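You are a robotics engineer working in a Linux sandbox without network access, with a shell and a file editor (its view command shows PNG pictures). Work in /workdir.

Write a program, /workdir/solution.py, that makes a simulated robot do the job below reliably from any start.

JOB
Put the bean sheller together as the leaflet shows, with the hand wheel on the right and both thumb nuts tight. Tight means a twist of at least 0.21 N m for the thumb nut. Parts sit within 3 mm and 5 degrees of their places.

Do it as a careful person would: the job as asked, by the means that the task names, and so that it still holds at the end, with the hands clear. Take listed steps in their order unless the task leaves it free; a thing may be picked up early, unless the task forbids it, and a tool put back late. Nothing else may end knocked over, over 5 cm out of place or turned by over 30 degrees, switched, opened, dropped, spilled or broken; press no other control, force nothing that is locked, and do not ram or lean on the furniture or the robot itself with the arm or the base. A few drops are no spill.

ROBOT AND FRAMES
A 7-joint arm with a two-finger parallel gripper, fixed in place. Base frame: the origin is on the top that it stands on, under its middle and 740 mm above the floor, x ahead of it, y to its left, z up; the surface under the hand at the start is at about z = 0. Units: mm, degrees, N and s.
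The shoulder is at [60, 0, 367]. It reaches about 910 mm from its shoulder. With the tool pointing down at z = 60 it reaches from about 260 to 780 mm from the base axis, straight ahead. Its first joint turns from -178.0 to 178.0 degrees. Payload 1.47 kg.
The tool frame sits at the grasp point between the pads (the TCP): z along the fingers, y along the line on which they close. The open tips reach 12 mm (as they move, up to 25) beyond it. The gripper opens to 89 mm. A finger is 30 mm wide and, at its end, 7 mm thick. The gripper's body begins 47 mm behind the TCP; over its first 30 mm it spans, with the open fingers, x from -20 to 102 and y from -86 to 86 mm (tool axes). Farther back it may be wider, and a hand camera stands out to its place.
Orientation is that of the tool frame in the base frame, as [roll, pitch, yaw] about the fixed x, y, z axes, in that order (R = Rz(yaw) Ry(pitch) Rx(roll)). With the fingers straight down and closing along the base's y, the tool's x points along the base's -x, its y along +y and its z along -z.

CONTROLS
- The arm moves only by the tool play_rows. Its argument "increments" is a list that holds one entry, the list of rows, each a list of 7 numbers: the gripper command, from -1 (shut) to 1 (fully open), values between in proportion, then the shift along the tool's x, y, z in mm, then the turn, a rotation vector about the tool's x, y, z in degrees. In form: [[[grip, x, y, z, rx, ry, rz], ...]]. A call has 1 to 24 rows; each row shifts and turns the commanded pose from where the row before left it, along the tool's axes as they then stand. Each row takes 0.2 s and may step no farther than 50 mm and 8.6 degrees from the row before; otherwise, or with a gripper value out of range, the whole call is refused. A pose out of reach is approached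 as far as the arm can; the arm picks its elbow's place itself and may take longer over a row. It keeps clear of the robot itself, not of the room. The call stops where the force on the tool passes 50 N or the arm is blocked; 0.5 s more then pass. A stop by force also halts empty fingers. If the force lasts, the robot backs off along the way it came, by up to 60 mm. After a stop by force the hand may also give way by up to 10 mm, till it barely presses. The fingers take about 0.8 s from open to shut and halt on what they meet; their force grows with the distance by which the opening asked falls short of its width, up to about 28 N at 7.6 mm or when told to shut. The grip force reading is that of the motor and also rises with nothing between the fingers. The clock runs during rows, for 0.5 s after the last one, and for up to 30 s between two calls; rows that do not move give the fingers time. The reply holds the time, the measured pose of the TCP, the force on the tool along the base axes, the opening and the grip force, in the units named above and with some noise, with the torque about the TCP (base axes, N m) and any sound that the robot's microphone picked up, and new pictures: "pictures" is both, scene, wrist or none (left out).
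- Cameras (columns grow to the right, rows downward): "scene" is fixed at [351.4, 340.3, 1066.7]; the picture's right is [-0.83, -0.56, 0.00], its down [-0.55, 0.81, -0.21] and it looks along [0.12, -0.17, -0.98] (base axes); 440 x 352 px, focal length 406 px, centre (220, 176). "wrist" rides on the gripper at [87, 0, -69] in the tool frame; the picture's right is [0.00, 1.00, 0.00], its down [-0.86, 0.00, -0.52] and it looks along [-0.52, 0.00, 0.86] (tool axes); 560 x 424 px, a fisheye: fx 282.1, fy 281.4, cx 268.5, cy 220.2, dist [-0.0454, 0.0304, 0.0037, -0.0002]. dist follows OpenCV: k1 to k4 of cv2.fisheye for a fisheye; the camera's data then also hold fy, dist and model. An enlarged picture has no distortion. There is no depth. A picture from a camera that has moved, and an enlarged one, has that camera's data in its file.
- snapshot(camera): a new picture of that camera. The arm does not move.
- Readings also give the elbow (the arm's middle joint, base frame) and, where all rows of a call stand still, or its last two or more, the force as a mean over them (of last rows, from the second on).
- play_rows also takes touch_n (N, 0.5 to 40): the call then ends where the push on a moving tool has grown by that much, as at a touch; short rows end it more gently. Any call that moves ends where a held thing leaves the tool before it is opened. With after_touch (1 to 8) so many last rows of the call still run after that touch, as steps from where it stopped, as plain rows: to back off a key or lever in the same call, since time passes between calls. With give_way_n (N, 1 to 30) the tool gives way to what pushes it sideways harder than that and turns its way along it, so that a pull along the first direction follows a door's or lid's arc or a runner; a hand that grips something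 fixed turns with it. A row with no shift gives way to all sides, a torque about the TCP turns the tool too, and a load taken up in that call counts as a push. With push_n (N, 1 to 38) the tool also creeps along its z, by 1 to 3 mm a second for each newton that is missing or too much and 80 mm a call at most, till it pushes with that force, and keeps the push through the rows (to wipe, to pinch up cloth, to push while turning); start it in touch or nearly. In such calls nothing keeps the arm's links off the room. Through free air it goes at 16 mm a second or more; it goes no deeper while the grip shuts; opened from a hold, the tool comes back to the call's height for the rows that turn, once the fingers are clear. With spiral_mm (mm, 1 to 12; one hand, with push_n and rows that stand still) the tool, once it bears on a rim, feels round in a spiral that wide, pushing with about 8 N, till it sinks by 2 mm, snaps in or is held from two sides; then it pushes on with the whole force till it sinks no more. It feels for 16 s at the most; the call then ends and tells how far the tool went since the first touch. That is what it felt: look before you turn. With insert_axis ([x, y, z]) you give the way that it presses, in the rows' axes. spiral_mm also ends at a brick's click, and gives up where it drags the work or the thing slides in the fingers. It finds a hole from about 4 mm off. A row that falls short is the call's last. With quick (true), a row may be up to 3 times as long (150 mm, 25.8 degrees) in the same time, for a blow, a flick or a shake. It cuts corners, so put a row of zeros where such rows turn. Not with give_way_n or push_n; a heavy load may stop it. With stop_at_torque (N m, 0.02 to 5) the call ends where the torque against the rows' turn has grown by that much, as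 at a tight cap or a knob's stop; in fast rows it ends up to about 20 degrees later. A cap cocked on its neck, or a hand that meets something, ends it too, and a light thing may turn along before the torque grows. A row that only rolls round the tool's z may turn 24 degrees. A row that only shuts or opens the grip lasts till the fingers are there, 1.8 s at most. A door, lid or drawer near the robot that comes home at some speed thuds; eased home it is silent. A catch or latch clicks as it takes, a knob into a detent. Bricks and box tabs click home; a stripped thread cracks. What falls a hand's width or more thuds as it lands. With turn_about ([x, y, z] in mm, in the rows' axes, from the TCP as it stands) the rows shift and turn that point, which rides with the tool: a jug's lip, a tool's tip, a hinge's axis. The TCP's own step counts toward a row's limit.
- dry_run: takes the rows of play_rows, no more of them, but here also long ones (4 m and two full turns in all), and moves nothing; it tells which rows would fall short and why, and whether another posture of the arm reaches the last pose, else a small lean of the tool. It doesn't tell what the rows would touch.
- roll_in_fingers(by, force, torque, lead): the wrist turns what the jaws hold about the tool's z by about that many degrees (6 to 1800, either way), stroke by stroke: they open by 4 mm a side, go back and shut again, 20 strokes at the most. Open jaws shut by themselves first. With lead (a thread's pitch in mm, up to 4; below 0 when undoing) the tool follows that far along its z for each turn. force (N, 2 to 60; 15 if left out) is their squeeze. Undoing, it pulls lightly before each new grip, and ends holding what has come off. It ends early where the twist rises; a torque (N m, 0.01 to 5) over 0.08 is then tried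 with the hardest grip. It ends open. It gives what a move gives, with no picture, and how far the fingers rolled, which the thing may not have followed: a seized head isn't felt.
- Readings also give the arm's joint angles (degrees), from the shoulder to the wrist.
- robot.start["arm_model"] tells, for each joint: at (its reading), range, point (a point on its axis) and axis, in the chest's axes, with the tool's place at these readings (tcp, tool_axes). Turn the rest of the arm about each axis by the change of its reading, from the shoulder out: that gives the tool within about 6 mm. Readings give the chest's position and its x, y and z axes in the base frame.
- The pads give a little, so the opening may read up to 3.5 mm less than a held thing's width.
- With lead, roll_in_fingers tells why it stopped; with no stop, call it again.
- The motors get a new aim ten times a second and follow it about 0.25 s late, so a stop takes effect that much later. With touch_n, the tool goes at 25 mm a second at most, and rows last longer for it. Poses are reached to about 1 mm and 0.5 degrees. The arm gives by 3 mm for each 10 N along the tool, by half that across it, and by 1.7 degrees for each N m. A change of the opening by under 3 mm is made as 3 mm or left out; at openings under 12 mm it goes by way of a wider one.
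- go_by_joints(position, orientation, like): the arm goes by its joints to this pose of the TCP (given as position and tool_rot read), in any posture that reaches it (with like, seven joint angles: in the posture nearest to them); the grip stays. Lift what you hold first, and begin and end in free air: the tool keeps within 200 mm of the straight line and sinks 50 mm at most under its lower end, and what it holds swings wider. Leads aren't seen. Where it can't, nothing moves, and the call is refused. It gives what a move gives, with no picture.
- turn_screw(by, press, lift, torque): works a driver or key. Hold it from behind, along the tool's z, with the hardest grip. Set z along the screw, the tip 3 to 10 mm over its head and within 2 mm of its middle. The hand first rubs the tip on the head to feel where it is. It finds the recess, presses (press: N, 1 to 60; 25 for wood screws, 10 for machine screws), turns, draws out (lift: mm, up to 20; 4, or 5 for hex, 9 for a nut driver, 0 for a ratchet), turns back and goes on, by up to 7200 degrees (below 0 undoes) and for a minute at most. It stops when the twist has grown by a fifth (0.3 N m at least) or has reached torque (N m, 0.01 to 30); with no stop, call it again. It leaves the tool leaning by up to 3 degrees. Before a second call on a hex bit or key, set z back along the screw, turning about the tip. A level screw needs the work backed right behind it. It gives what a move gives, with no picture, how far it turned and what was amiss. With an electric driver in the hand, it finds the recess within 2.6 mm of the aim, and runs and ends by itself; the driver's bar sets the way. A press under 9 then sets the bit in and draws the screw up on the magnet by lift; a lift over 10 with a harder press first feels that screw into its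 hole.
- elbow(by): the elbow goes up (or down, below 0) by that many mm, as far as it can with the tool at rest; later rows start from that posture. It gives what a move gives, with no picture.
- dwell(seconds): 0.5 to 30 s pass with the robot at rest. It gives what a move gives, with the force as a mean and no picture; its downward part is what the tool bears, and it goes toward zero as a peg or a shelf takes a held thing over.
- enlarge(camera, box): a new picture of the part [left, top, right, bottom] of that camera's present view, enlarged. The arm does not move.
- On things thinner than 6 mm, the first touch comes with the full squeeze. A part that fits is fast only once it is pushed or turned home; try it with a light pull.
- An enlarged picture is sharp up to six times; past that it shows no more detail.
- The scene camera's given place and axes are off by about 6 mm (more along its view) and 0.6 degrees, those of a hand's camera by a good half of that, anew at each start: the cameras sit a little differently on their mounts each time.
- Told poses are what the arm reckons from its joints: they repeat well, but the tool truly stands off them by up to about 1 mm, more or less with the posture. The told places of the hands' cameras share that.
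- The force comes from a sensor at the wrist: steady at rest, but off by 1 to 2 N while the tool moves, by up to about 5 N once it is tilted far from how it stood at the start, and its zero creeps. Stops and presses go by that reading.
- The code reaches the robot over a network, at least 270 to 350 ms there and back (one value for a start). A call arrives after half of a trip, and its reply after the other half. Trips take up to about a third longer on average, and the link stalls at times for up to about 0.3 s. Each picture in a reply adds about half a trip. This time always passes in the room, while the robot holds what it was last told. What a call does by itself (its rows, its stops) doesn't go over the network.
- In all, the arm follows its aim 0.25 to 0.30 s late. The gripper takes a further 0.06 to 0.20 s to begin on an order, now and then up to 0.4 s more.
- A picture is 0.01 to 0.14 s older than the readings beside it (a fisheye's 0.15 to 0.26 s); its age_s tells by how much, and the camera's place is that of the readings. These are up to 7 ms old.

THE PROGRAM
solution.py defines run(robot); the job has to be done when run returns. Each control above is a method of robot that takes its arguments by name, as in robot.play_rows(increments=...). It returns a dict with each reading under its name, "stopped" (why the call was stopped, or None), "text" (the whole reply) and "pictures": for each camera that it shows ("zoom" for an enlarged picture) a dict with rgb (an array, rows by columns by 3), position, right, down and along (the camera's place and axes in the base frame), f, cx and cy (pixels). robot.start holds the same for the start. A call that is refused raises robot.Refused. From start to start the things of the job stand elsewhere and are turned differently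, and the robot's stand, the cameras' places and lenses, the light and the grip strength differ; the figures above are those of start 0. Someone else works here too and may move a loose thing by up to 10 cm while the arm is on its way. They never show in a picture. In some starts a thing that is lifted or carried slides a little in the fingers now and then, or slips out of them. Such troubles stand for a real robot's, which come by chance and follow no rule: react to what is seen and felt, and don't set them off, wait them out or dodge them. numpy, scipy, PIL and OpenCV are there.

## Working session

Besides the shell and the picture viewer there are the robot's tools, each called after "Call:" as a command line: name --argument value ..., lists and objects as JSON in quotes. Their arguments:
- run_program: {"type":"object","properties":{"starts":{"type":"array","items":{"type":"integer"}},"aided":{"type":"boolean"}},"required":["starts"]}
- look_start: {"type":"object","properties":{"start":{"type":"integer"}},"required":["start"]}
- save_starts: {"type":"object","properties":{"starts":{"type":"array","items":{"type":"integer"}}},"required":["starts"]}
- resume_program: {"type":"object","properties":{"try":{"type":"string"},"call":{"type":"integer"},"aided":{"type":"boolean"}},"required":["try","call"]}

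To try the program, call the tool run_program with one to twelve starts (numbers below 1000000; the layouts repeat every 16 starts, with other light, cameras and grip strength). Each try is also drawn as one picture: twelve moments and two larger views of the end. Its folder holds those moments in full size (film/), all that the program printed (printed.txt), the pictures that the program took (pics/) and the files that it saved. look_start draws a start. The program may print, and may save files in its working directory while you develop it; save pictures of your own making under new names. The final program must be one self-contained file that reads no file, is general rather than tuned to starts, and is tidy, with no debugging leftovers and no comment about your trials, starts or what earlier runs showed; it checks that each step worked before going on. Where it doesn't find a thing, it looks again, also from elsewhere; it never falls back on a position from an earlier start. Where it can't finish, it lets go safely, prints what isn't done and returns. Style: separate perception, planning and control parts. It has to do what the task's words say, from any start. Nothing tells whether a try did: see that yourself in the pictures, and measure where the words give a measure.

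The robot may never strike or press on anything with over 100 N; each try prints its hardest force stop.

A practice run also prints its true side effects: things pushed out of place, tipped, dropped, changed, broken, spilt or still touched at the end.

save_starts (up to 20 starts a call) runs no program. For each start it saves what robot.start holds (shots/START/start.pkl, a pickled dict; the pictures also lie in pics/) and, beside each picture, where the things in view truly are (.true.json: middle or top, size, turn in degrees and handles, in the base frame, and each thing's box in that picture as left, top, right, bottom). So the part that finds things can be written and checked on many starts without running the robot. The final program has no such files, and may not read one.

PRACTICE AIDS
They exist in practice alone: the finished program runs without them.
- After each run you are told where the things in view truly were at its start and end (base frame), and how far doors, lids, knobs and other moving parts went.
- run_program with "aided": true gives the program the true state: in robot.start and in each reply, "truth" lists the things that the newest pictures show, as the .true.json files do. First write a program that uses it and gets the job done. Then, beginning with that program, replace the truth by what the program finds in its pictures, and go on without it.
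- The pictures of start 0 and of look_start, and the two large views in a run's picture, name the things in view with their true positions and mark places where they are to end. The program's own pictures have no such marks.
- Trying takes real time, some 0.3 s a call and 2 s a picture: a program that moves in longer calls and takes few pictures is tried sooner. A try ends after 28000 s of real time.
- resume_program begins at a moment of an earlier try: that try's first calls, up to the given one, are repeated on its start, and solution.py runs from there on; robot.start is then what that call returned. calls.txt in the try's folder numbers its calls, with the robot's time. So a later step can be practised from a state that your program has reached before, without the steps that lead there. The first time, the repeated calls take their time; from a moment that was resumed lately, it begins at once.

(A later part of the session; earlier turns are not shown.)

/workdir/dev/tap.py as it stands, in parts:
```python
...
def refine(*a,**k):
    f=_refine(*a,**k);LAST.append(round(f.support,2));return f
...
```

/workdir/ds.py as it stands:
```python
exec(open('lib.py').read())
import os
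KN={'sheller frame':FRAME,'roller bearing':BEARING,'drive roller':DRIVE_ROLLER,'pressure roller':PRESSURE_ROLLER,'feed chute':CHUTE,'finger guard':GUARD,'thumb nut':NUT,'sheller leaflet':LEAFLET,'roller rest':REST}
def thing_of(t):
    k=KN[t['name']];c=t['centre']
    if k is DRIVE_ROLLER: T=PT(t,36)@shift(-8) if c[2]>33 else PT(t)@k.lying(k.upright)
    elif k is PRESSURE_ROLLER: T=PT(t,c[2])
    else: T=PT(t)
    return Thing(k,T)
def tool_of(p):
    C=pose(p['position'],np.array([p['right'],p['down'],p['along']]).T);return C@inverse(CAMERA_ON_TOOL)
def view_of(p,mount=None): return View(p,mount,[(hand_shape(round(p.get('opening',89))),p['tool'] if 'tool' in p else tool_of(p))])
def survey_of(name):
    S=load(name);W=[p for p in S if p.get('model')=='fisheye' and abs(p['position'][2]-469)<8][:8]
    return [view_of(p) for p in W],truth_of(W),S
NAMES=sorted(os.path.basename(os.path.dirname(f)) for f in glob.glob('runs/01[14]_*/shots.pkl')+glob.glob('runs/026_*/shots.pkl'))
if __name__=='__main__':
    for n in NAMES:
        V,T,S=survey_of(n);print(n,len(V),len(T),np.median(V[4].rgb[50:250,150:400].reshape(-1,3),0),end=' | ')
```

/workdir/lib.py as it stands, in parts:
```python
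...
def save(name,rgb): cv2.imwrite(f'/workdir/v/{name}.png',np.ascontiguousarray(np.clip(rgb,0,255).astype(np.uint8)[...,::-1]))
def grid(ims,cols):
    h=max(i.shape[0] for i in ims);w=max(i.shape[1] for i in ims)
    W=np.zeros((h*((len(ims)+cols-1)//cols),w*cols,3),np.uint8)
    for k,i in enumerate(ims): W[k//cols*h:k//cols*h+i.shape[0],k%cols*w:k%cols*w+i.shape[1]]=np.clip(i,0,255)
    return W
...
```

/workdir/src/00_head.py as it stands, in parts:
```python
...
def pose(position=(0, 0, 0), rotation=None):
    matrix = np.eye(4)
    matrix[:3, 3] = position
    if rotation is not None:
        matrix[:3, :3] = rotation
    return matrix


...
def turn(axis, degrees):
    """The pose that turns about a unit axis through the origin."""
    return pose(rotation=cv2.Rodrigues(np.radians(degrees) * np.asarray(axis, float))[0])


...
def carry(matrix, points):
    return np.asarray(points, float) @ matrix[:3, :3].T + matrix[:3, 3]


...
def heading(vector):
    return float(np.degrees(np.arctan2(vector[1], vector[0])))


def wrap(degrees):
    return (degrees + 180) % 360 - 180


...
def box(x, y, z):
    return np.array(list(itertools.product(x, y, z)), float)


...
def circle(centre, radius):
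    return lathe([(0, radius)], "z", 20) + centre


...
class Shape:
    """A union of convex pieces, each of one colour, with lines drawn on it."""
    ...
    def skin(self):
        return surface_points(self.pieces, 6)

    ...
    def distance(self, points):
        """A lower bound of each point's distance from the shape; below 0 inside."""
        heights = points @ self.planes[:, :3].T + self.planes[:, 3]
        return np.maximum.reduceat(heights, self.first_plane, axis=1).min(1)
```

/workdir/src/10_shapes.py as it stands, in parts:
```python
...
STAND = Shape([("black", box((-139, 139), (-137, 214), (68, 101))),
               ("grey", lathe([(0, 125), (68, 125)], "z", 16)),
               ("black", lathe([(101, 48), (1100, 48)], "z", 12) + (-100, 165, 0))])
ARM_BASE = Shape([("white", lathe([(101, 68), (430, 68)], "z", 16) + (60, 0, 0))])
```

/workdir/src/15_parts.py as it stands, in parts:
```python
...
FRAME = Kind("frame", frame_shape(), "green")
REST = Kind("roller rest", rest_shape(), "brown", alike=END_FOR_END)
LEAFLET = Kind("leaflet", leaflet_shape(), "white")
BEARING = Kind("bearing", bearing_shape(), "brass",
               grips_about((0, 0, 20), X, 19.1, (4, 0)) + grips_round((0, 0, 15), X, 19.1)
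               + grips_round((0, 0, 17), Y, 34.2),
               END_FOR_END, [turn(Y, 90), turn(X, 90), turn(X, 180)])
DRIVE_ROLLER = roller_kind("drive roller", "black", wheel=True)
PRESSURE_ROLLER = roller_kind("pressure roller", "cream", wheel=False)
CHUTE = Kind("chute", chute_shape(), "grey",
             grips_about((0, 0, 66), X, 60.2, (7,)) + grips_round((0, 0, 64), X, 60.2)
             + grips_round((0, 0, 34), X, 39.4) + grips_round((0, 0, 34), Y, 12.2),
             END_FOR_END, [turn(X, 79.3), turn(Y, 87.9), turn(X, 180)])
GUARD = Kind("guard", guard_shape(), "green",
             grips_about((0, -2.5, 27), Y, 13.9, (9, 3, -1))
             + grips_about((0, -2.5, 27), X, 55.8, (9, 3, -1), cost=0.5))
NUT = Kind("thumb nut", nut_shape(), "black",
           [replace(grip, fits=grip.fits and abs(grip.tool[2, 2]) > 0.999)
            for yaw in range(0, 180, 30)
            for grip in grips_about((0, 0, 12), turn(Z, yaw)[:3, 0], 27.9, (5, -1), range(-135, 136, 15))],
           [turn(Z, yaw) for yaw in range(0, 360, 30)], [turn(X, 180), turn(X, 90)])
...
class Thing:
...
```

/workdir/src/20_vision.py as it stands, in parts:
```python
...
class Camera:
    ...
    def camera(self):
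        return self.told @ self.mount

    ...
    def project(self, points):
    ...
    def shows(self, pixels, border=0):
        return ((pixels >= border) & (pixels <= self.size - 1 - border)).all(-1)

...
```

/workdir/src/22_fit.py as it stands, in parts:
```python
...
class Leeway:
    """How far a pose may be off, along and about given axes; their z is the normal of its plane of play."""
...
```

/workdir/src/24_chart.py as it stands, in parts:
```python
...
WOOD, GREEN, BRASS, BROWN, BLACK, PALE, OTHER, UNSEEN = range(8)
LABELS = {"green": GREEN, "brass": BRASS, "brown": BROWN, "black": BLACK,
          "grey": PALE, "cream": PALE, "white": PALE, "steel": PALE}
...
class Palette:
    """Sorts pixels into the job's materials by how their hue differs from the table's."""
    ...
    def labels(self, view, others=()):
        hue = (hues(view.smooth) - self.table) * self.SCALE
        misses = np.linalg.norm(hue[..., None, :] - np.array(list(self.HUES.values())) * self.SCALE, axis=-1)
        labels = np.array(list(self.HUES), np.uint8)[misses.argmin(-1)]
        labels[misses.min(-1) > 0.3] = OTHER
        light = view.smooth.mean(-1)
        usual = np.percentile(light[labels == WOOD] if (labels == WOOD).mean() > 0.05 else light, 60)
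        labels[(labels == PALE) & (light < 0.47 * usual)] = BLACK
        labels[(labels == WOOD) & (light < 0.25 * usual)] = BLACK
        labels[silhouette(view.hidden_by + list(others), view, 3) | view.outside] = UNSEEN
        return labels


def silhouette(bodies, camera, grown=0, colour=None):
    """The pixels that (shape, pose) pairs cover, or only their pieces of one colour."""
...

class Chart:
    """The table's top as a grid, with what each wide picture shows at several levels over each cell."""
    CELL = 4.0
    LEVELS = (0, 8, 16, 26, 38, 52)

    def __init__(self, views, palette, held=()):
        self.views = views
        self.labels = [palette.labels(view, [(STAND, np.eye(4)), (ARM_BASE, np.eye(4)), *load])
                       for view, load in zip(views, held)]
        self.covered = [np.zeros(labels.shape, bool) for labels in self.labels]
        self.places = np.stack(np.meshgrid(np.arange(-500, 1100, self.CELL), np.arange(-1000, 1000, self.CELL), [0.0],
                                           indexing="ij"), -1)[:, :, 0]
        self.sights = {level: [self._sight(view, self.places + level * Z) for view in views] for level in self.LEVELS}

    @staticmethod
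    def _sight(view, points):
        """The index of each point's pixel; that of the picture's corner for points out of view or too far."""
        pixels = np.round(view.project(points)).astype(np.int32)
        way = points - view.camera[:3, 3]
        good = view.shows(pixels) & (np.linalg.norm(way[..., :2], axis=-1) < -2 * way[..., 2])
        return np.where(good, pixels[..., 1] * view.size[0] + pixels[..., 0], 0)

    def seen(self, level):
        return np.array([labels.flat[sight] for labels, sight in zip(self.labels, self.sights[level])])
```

View /workdir/v/a.png

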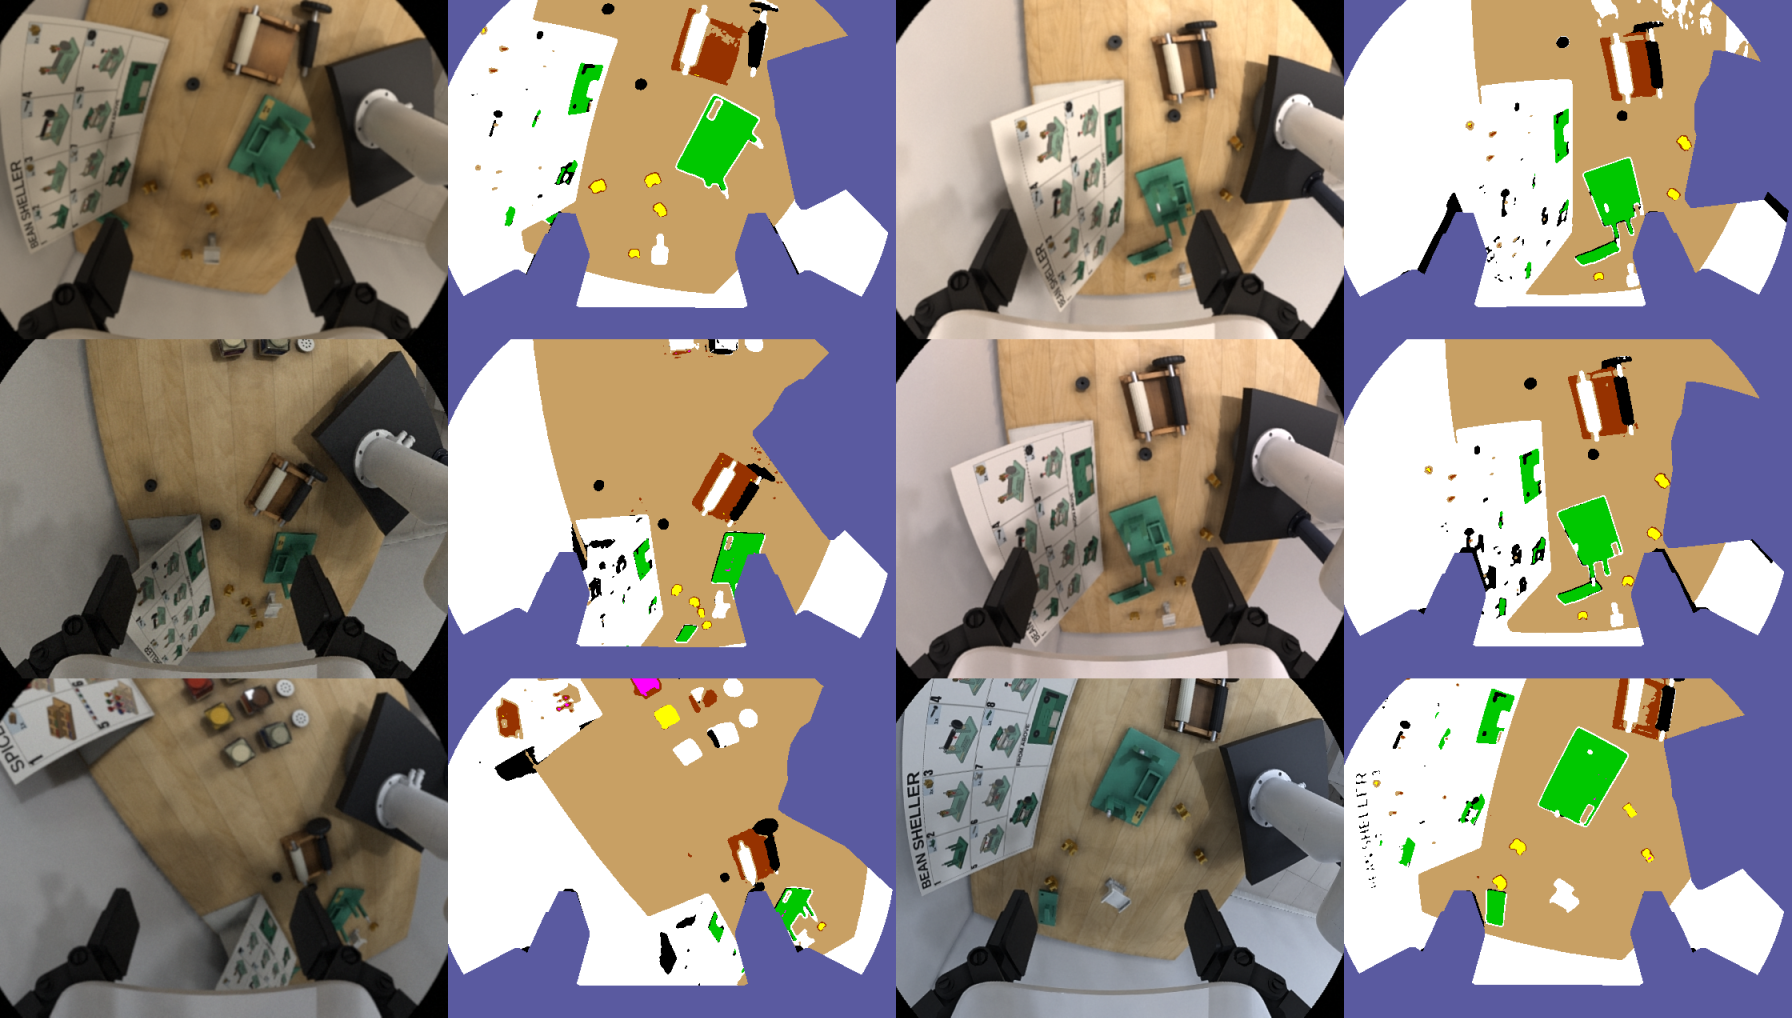

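```bash
cd /workdir && python3 - <<'EOF'
p='src/24_chart.py';s=open(p).read()
s=s.replace('''        labels[silhouette(view.hidden_by + list(others), view, 3) | view.outside] = UNSEEN
''','''        glare = (labels == PALE) & (view.smooth[..., 0] > 232) & (hue[..., 1] < 0.085)
        labels[glare | view.outside | silhouette(view.hidden_by + list(others), view, 4)] = UNSEEN
''')
a=s.index('class Chart:')
s=s[:a]+'''def best_match(evidence, inside, rim):
    """Where a mask has most evidence inside it and least on a rim round it: the contrast and the mask's corner."""
    ring = (cv2.dilate(inside.astype(np.uint8), np.ones((2 * rim + 1,) * 2)) > 0) & ~inside
    template = (inside / inside.sum() - ring / ring.sum()).astype(np.float32)
    _, contrast, _, corner = cv2.minMaxLoc(cv2.matchTemplate(evidence.astype(np.float32), template, cv2.TM_CCORR))
    return contrast, np.array(corner)


class Chart:
    """The table as a grid of cells, with what each wide picture shows on and over them."""
    CELL = 4.0
    LEVELS = (0, 9, 18, 28, 40, 55)
    TALLEST = 280

    def __init__(self, views, palette):
        self.views = views
        self.labels = [palette.labels(view, [(STAND, np.eye(4)), (ARM_BASE, np.eye(4))]) for view in views]
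        self.claimed = [np.zeros(labels.shape, bool) for labels in self.labels]
        xs, ys = np.meshgrid(np.arange(-500, 1100, self.CELL), np.arange(-1000, 1000, self.CELL))
        self.cells = np.stack([xs, ys, 0 * xs], -1)
        self.sights = {level: self._sights(self.cells + level * Z) for level in self.LEVELS}
        self.bare = self._read(self.labels, self.sights[0]) == WOOD
        self.edges = self._table_edges()
        self.on_table = np.all([self.cells @ normal > offset + 8 for normal, offset in self.edges], axis=0)

    def _sights(self, points):
        """For each view, the index of each point's pixel; that of the dark corner for points that it shows badly."""
        sights = []
        for view in self.views:
            pixels, way = np.round(view.project(points)).astype(np.int32), points - view.camera[:3, 3]
            shown = view.shows(pixels) & (np.linalg.norm(way[..., :2], axis=-1) < -2 * way[..., 2])
            sights.append(np.where(shown, pixels[..., 1] * view.size[0] + pixels[..., 0], 0))
        return sights

    @staticmethod
    def _read(images, sights):
        return np.array([image.ravel()[sight] for image, sight in zip(images, sights)])

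    def _table_edges(self):
        """The sides of the rectangle round the bare table, each as (inward normal, offset)."""
        wood = cv2.morphologyEx(self.bare.any(0).astype(np.uint8), cv2.MORPH_OPEN, np.ones((5, 5)))
        _, patches, sizes, _ = cv2.connectedComponentsWithStats(wood)
        points = self.cells[patches == 1 + sizes[1:, cv2.CC_STAT_AREA].argmax()]
        angle = cv2.minAreaRect(points[:, :2].astype(np.float32))[2]
        normals = [turn(Z, angle + quarter)[:3, 0] for quarter in (0, 90, 180, 270)]
        return [(normal, (points @ normal).min()) for normal in normals]

    def claim(self, thing):
        """Put the pixels of a recognised thing down to it, so that they count for nothing else."""
        for view, labels, claimed in zip(self.views, self.labels, self.claimed):
            covered = silhouette([thing.body], view, 4)
            claimed |= covered
            own = LABELS[thing.kind.colour] == labels
            labels[covered & (own | (thing.kind is LEAFLET))] = UNSEEN

    def spots(self, kind):
        """Places where the pictures agree on a patch of this kind's colour and of about its size."""
        agreed = []
        for level in self.LEVELS[1:]:
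            seen = self._read(self.labels, self.sights[level])
            votes = (seen == LABELS[kind.colour]).sum(0)
            agreed.append((votes >= 2) & (votes >= 0.6 * (seen != UNSEEN).sum(0)) & self.on_table)
        patch = cv2.morphologyEx(np.any(agreed, axis=0).astype(np.uint8), cv2.MORPH_OPEN, np.ones((2, 2)))
        count, patches = cv2.connectedComponents(cv2.morphologyEx(patch, cv2.MORPH_CLOSE, np.ones((3, 3))))
        length, width, _ = kind.shape.high - kind.shape.low
        found = [self.cells[patches == number] for number in range(1, count)]
        return [(cells.mean(0), len(cells) * self.CELL ** 2 / (length * width)) for cells in found
                if 0.12 < len(cells) * self.CELL ** 2 / (length * width) < 12]

    def leaflet(self):
        """The pose of a leaflet that is not yet claimed, from the patch of table that it hides, or None."""
        seen = self._read(self.labels, self.sights[0])
        known = self.on_table & (seen != UNSEEN).any(0)
        evidence = np.where(self.bare.any(0), 0, np.where(known, 1, 0.4))
        half, best = 64, (0.55, None)
        nearby = self.cells[:2 * half + 1, :2 * half + 1] - self.cells[half, half]
        for (normal, offset), skew in itertools.product(self.edges, range(-12, 13, 3)):
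            facing = turn(Z, heading(normal) + 90 + skew)
            inside = (np.abs(nearby @ facing[:3, :2]) < LEAFLET.shape.high[:2]).all(-1)
            contrast, (column, row) = best_match(np.pad(evidence, half, constant_values=0.4), inside, 3)
            if contrast > best[0] and self.cells[row, column] @ normal - offset < 300:
                best = contrast, pose(self.cells[row, column]) @ facing
        if best[1] is None:
            return None
        return refine(LEAFLET.shape, best[1], self.views, (), Leeway((8, 8, 0.3), (0.1, 0.1, 2))).place

    def clutter(self):
        """Blocks, as (shape, pose) pairs, that stand for all on the table that is not claimed."""
        seen = self._read(self.labels, self.sights[0])
        hidden = (seen != WOOD) & (seen != UNSEEN) & ~self._read(self.claimed, self.sights[0])
        taken = (hidden.sum(0) >= 2) & ~self.bare.any(0) & self.on_table
        feet = self.cells[cv2.morphologyEx(taken.astype(np.uint8), cv2.MORPH_OPEN, np.ones((3, 3))) > 0]
        levels = np.arange(20, self.TALLEST + 1, 20)
        clear = (self._read(self.labels, self._sights(feet[:, None] + levels[:, None] * Z)) == WOOD).any(0)
        heights = np.where(clear.any(1), levels[clear.argmax(1)], self.TALLEST)
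        tiles, tile_of = np.unique(feet // 32, axis=0, return_inverse=True)
        blocks = []
        for members in (tile_of.ravel() == tile for tile in range(len(tiles))):
            low, high = feet[members].min(0) - self.CELL, feet[members].max(0) + self.CELL
            corners = box((low[0], high[0]), (low[1], high[1]), (0, heights[members].max()))
            blocks.append((Shape([("grey", corners)]), np.eye(4)))
        return blocks
'''
open(p,'w').write(s)
EOF
cat > c2.py <<'EOF'
exec(open('ds.py').read().split("if __name__")[0])
ORDER=[FRAME,GUARD,DRIVE_ROLLER,PRESSURE_ROLLER,REST,CHUTE,BEARING,NUT]
ims=[]
for n in eval(sys.argv[1]):
    V,T,S=survey_of(n);t0=time.time();pal=Palette(V);ch=Chart(V,pal);th=[thing_of(t) for t in T if t['name'] in KN];out=[]
    LT=[t for t in T if 'leaflet' in t['name']]
    im=np.zeros(ch.cells.shape,np.uint8);im[ch.bare.any(0)]=(120,90,50);im[~ch.on_table]//=2
    px=lambda p:np.round((np.asarray(p)[...,:2]-ch.cells[0,0,:2])/4).astype(np.int32)
    for i in range(3):
        L=ch.leaflet()
        if L is None: break
        ch.claim(Thing(LEAFLET,L));cv2.polylines(im,[px(carry(L,box((-210,210),(-96,96),(0,))[[0,1,3,2]]))],True,(255,255,255))
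        d=[(np.linalg.norm(L[:2,3]-t['centre'][:2]),t) for t in LT]
        out.append('L'+(str(np.r_[(L[:3,3]-min(d,key=lambda e:e[0])[1]['centre'])@L[:3,:2],wrap(heading(L[:3,0])-min(d,key=lambda e:e[0])[1]['yaw'])].round()) if d and min(e[0] for e in d)<100 else '?'))
    for k in ORDER:
        sp=ch.spots(k);mine=[t for t in th if t.kind is k];hit=[]
        for t in mine:
            d=[np.linalg.norm((s-t.middle)[:2]) for s,_ in sp]
            if d and min(d)<.5*k.shape.radius+12: hit.append(f'{min(d):.0f}/{sp[np.argmin(d)][1]:.1f}')
            else: hit.append('MISS')
        out.append(f'{k.name[:3]} {len(sp)}:'+','.join(hit))
        for t in mine: ch.claim(t);cv2.circle(im,tuple(px(t.middle)),3,(0,255,0),-1)
    C=ch.clutter()
    for sh,_ in C: cv2.rectangle(im,tuple(px(sh.low)),tuple(px(sh.high)),(int(min(255,60+sh.high[2])),0,int(255-sh.high[2]*.9)),-1)
    print(n[-3:],f'{time.time()-t0:.0f}s',' '.join(out),len(C),min(round(min(sh.distance(t.kind.shape.skin@t.place[:3,:3].T+t.place[:3,3]).min() for sh,_ in C)) for t in th if t.kind is not LEAFLET) if C else '');ims.append(im[::-1,:,:][:, 30:])
save(sys.argv[2],grid(ims[:10],5))
EOF
(python3 c2.py "NAMES[0::2]" a > v/m1.txt 2>&1 & python3 c2.py "NAMES[1::2]" b > v/m2.txt 2>&1; wait); cat v/m1.txt v/m2.txt | sed 's/  */ /g;s/\[ /[/g'
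```

```text
100 3s L[-1. -2. 1.] fra 2:8/1.1 gua 1:23/1.8 dri 1:23/0.6 pre 17:11/1.0 rol 3:7/0.9 chu 16:26/2.9 bea 5:5/2.5,5/2.8,6/1.2,5/2.8 thu 4:3/0.7,9/1.3 99 164
102 3s L[-2. -1. 0.] fra 2:3/1.0 gua 1:1/1.0 dri 2:14/0.3 pre 14:7/1.3 rol 2:13/0.6 chu 15:7/1.6 bea 6:6/1.1,6/1.1,6/1.3,7/1.2 thu 4:7/0.7,11/1.3 48 247
t96 3s fra 3:6/1.1 gua 2:8/1.1 dri 2:7/0.6 pre 14:13/1.2 rol 3:6/1.0 chu 13:MISS bea 4:MISS,6/1.7,8/1.5,24/5.9 thu 5:5/1.0,1/1.2 241 9
t98 3s L[-3. 5. -0.] fra 2:11/0.9 gua 1:16/1.1 dri 4:17/0.3 pre 18:10/0.8 rol 4:12/1.0 chu 18:17/1.6 bea 8:MISS,MISS,5/1.5,12/1.9 thu 4:10/0.6,6/0.7 157 215
104 3s L[-7. 7. 0.] fra 2:10/1.1 gua 1:8/1.6 dri 3:38/0.5 pre 18:10/0.8 rol 2:11/1.1 chu 18:28/2.2 bea 14:8/4.6,5/2.1,5/2.3,7/1.6 thu 8:10/0.6,7/1.1 170 238
106 3s L[-1. -0. -0.] L? fra 2:6/1.1 gua 1:21/1.5 dri 1:18/0.6 pre 13:11/1.0 rol 1:4/1.0 chu 14:25/2.4 bea 3:MISS,7/2.9,1/9.1,MISS thu 6:3/0.8,5/1.1 22 162
108 3s L[1. 0. -0.] L? fra 1:52/1.3 gua 1:6/1.0 dri 3:19/0.4 pre 13:5/0.9 rol 2:1/0.8 chu 14:MISS bea 12:7/2.1,9/1.8,6/2.1,4/1.9 thu 5:2/0.7,2/0.8 114 223
110 3s L[-3. 4. 0.] fra 2:13/1.0 gua 1:20/1.3 dri 2:18/0.5 pre 20:11/0.8 rol 4:5/0.9 chu 23:24/2.5 bea 14:9/2.1,11/2.4,10/1.1,11/1.5 thu 5:9/1.4,8/1.0 189 191
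112 2s fra 3:7/1.2 gua 3:20/1.3 dri 1:13/0.5 pre 12:4/1.0 rol 2:6/0.9 chu 11:26/3.3 bea 4:MISS,10/2.2,6/1.7,16/5.4 thu 7:8/1.4,4/1.3 242 13
114 3s L[-4. 16. -1.] fra 2:9/1.0 gua 1:11/1.2 dri 4:15/0.3 pre 16:7/0.8 rol 3:9/1.0 chu 18:19/1.7 bea 10:8/1.7,5/2.9,10/2.6,7/1.7 thu 7:5/1.1,6/1.0 147 219
116 2s L? fra 2:12/1.1 gua 1:25/2.0 dri 1:20/0.6 pre 13:8/0.9 rol 2:10/0.9 chu 12:16/2.9 bea 5:17/2.8,13/3.2,6/0.9,13/3.4 thu 6:5/1.2,13/1.4 98 166
118 2s L[-6. 6. -0.] fra 2:8/1.0 gua 1:5/1.0 dri 3:10/0.5 pre 12:11/1.5 rol 2:12/0.7 chu 14:13/1.6 bea 5:7/1.2,7/1.4,9/1.0,12/0.9 thu 5:9/0.7,8/1.5 60 251
121 2s L[6. 2. -0.] fra 2:12/1.1 gua 1:17/1.3 dri 1:13/0.4 pre 7:2/1.3 rol 1:17/0.8 chu 7:18/2.1 bea 4:5/2.1,8/2.6,8/2.9,6/2.7 thu 3:1/0.8,2/0.9 0 
124 3s L[-3. -3. 0.] fra 1:54/1.3 gua 1:2/1.0 dri 3:16/0.4 pre 16:6/0.9 rol 2:4/0.9 chu 17:MISS bea 12:8/2.1,2/2.0,2/1.9,6/2.5 thu 4:2/1.0,6/1.0 164 219
101 3s L[4. 2. 0.] fra 2:11/1.0 gua 1:38/0.6 dri 2:14/0.6 pre 11:10/1.0 rol 1:5/0.8 chu 11:24/2.0 bea 4:8/1.7,6/2.0,10/1.9,8/1.4 thu 3:7/0.6,4/0.9 26 150
103 3s L[-0. -2. 0.] L? fra 2:11/1.1 gua 1:19/1.0 dri 1:18/0.5 pre 8:5/1.0 rol 1:12/0.6 chu 10:12/2.8 bea 5:5/2.1,5/2.3,1/1.6,7/2.4 thu 5:5/0.7,4/0.6 26 137
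t97 3s L[5. 3. -0.] fra 2:19/1.0 gua 1:19/1.4 dri 2:22/0.4 pre 16:5/0.9 rol 5:5/0.9 chu 17:25/2.5 bea 9:5/1.4,15/2.6,2/1.4,4/1.8 thu 8:3/0.5,3/0.5 175 183
t99 3s L[2. -3. -0.] fra 2:4/1.0 gua 1:9/1.1 dri 3:14/0.4 pre 12:5/1.4 rol 2:17/0.6 chu 12:5/1.5 bea 8:2/1.6,2/1.1,1/1.5,3/1.1 thu 5:5/0.9,19/1.4 58 240
105 2s L[-3. -3. 0.] fra 2:7/1.0 gua 1:19/1.2 dri 1:8/0.4 pre 7:8/1.2 rol 1:18/0.8 chu 6:17/2.1 bea 4:3/1.9,3/2.2,5/2.3,6/2.7 thu 3:6/0.6,5/0.8 0 
107 3s L[-2. 0. 1.] fra 2:1/1.0 gua 1:12/1.3 dri 1:13/0.4 pre 6:6/0.9 rol 1:12/0.8 chu 6:17/2.2 bea 4:4/3.7,7/1.1,5/1.2,3/2.5 thu 3:7/0.9,7/0.9 0 
109 3s L[0. -5. 0.] L? fra 2:8/1.0 gua 1:19/1.4 dri 3:14/0.4 pre 17:6/0.8 rol 2:8/0.7 chu 19:22/2.4 bea 11:5/1.3,14/3.3,6/2.1,15/3.3 thu 6:3/0.5,3/0.7 117 219
111 3s L[-0. 1. -0.] fra 2:3/1.0 gua 1:18/1.6 dri 4:13/0.3 pre 16:6/0.8 rol 3:6/1.0 chu 18:20/2.2 bea 13:6/2.7,9/2.7,6/1.3,7/1.3 thu 9:3/0.8,1/1.1 183 186
113 3s L[5. -4. -0.] fra 2:16/1.0 gua 1:20/1.4 dri 4:9/0.2 pre 17:1/0.8 rol 4:1/0.9 chu 18:MISS bea 17:5/1.4,22/3.2,2/1.4,14/2.7 thu 11:1/0.6,5/0.8 192 179
115 2s L[-4. 2. 0.] fra 2:8/1.0 gua 1:6/1.1 dri 4:18/0.6 pre 11:11/1.5 rol 2:14/0.7 chu 11:9/1.4 bea 5:2/2.5,4/1.5,3/1.9,3/1.4 thu 8:7/0.9,16/1.6 61 240
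117 2s L[3. 6. -0.] fra 2:8/1.0 gua 1:27/0.9 dri 2:14/0.4 pre 11:7/0.9 rol 1:8/0.8 chu 14:30/2.4 bea 5:6/2.1,4/3.0,7/3.3,5/2.1 thu 5:2/0.9,6/1.1 21 154
120 3s L[1. -1. -0.] fra 2:6/1.1 gua 1:18/1.6 dri 3:31/0.5 pre 19:3/0.8 rol 2:6/1.0 chu 20:24/2.2 bea 15:21/4.3,12/2.2,6/2.7,4/1.8 thu 8:4/0.7,3/1.0 186 238
123 2s L[-2. -1. 0.] fra 2:2/0.9 gua 1:22/1.3 dri 1:14/0.4 pre 6:9/0.9 rol 1:13/0.7 chu 7:12/2.2 bea 4:9/3.2,7/1.0,6/1.1,4/2.3 thu 2:7/1.0,8/0.9 0 
126 3s L[-6. 3. 1.] fra 2:9/1.0 gua 1:20/1.3 dri 2:18/0.4 pre 20:11/0.9 rol 4:6/0.8 chu 21:19/2.6 bea 10:6/1.9,6/2.2,8/1.2,8/1.5 thu 4:5/1.1,6/0.9 178 191
```

View /workdir/v/a.png

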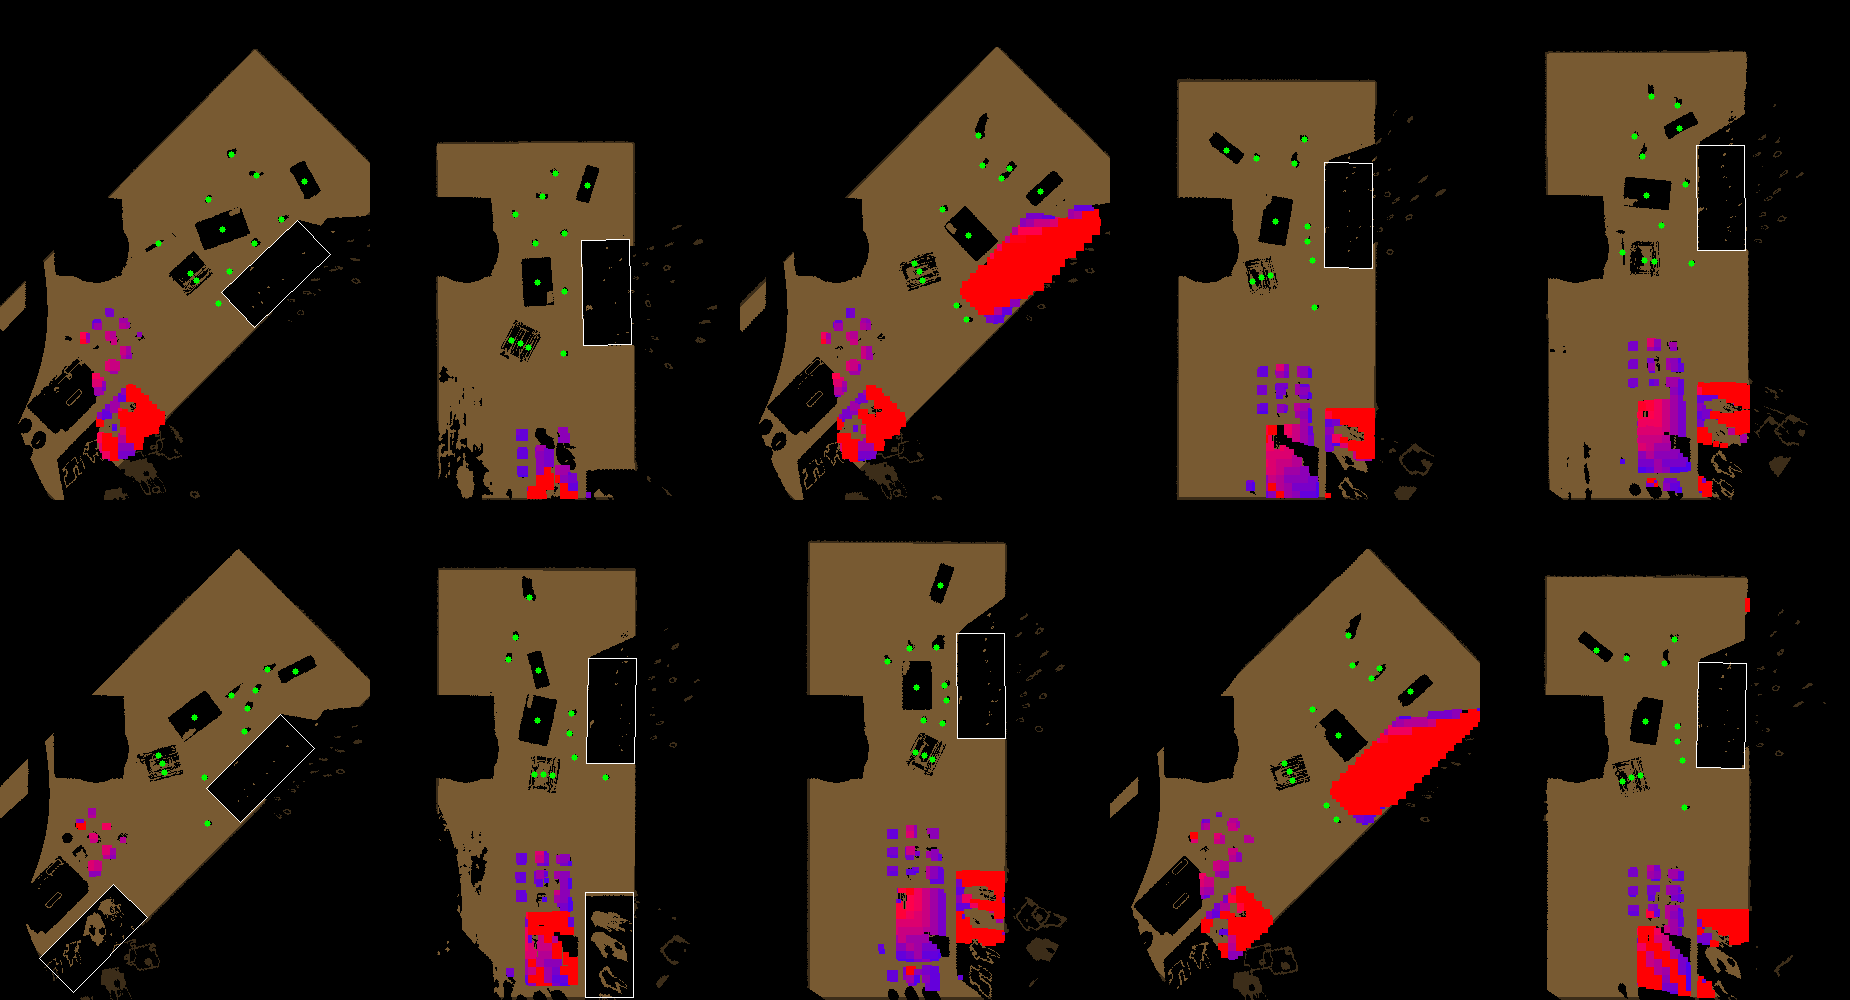

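```bash
cd /workdir && ls -la . src dev && wc -l src/*.py dev/*.py && cat build.py
```

```text
.:
total 948
drwxr-xr-x  9 agent agent   4096 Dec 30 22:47 .
drwxr-xr-x 22 root  root    4096 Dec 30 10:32 ..
-rw-r--r--  1 agent agent    147 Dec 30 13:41 build.py
-rw-r--r--  1 agent agent   1822 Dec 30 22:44 c0.py
-rw-r--r--  1 agent agent    665 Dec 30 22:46 c1.py
-rw-r--r--  1 agent agent   1873 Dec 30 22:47 c2.py
drwxr-xr-x  2 agent agent   4096 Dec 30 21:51 dev
-rw-r--r--  1 agent agent   4943 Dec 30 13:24 dimfit.py
-rw-r--r--  1 agent agent   5399 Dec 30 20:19 dimfit2.py
-rw-r--r--  1 agent agent   1186 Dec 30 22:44 ds.py
-rw-r--r--  1 agent agent    805 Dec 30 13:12 k0.py
-rw-r--r--  1 agent agent   1364 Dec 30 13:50 lib.py
-rw-r--r--  1 agent agent      0 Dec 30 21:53 log.txt
-rw-r--r--  1 agent agent    719 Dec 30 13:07 lst.py
-rw-r--r--  1 agent agent   2622 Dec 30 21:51 mock.py
-rw-r--r--  1 agent agent    916 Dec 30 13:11 mont.py
-rw-r--r--  1 agent agent    831 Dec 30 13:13 o0.py
-rw-r--r--  1 agent agent   1069 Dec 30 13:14 o1.py
-rw-r--r--  1 agent agent   1021 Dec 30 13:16 o2.py
-rw-r--r--  1 agent agent    844 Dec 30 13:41 o3.py
drwxr-xr-x  2 agent agent   4096 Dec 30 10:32 pics
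-rw-r--r--  1 agent agent    499 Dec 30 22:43 q.py
drwxr-xr-x 58 agent agent   4096 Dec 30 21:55 runs
drwxr-xr-x 22 agent agent   4096 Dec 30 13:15 shots
-rw-r--r--  1 agent agent 751383 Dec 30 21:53 shots.pkl
-rw-r--r--  1 agent agent  80413 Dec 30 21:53 solution.py
drwxr-xr-x  2 agent agent   4096 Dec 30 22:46 src
drwxr-xr-x  3 agent agent   4096 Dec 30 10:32 start0
-rw-r--r--  1 agent agent    549 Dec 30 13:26 t1.py
-rw-r--r--  1 agent agent   1072 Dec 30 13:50 t2.py
-rw-r--r--  1 agent agent    657 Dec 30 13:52 t3.py
-rw-r--r--  1 agent agent   2110 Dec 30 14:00 t4.py
-rw-r--r--  1 agent agent   1860 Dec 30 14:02 t5.py
drwxr-xr-x  2 agent agent   4096 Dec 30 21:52 v

dev:
total 68
drwxr-xr-x 2 agent agent 4096 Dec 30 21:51 .
drwxr-xr-x 9 agent agent 4096 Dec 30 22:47 ..
-rw-r--r-- 1 agent agent 4576 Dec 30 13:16 base.py
-rw-r--r-- 1 agent agent 2170 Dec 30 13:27 ctl0.py
-rw-r--r-- 1 agent agent 1128 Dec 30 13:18 e1.py
-rw-r--r-- 1 agent agent 1247 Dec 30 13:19 e2.py
-rw-r--r-- 1 agent agent 1001 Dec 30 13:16 e3.py
-rw-r--r-- 1 agent agent  869 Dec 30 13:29 e4.py
-rw-r--r-- 1 agent agent 1342 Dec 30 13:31 e5.py
-rw-r--r-- 1 agent agent 1452 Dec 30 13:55 e6.py
-rw-r--r-- 1 agent agent  627 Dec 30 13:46 e7.py
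-rw-r--r-- 1 agent agent 7743 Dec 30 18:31 job0.py
-rw-r--r-- 1 agent agent 3241 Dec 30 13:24 models0.py
-rw-r--r-- 1 agent agent 4005 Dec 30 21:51 tap.py
-rw-r--r-- 1 agent agent 1683 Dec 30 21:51 truth.py

src:
total 116
drwxr-xr-x 2 agent agent  4096 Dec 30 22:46 .
drwxr-xr-x 9 agent agent  4096 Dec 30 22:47 ..
-rw-r--r-- 1 agent agent  6860 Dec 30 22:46 00_head.py
-rw-r--r-- 1 agent agent  5317 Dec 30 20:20 10_shapes.py
-rw-r--r-- 1 agent agent  6498 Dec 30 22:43 15_parts.py
-rw-r--r-- 1 agent agent 10369 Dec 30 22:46 20_vision.py
-rw-r--r-- 1 agent agent  5171 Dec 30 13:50 22_fit.py
-rw-r--r-- 1 agent agent  9198 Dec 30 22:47 24_chart.py
-rw-r--r-- 1 agent agent  4536 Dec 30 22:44 40_kin.py
-rw-r--r-- 1 agent agent 15298 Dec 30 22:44 42_plan.py
-rw-r--r-- 1 agent agent  8699 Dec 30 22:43 50_arm.py
-rw-r--r-- 1 agent agent  3767 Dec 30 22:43 55_scout.py
-rw-r--r-- 1 agent agent 12009 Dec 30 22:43 60_job.py
   175 src/00_head.py
   110 src/10_shapes.py
   159 src/15_parts.py
   207 src/20_vision.py
   110 src/22_fit.py
   160 src/24_chart.py
    85 src/40_kin.py
   322 src/42_plan.py
   190 src/50_arm.py
    71 src/55_scout.py
   287 src/60_job.py
    85 dev/base.py
    33 dev/ctl0.py
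    35 dev/e1.py
    30 dev/e2.py
    21 dev/e3.py
    23 dev/e4.py
    31 dev/e5.py
    35 dev/e6.py
    13 dev/e7.py
   119 dev/job0.py
    41 dev/models0.py
    65 dev/tap.py
    39 dev/truth.py
  2446 total
import sys,glob
files=sorted(glob.glob('src/*.py'))
extra=sys.argv[1:]
open('solution.py','w').write(''.join(open(f).read() for f in files+extra))
```

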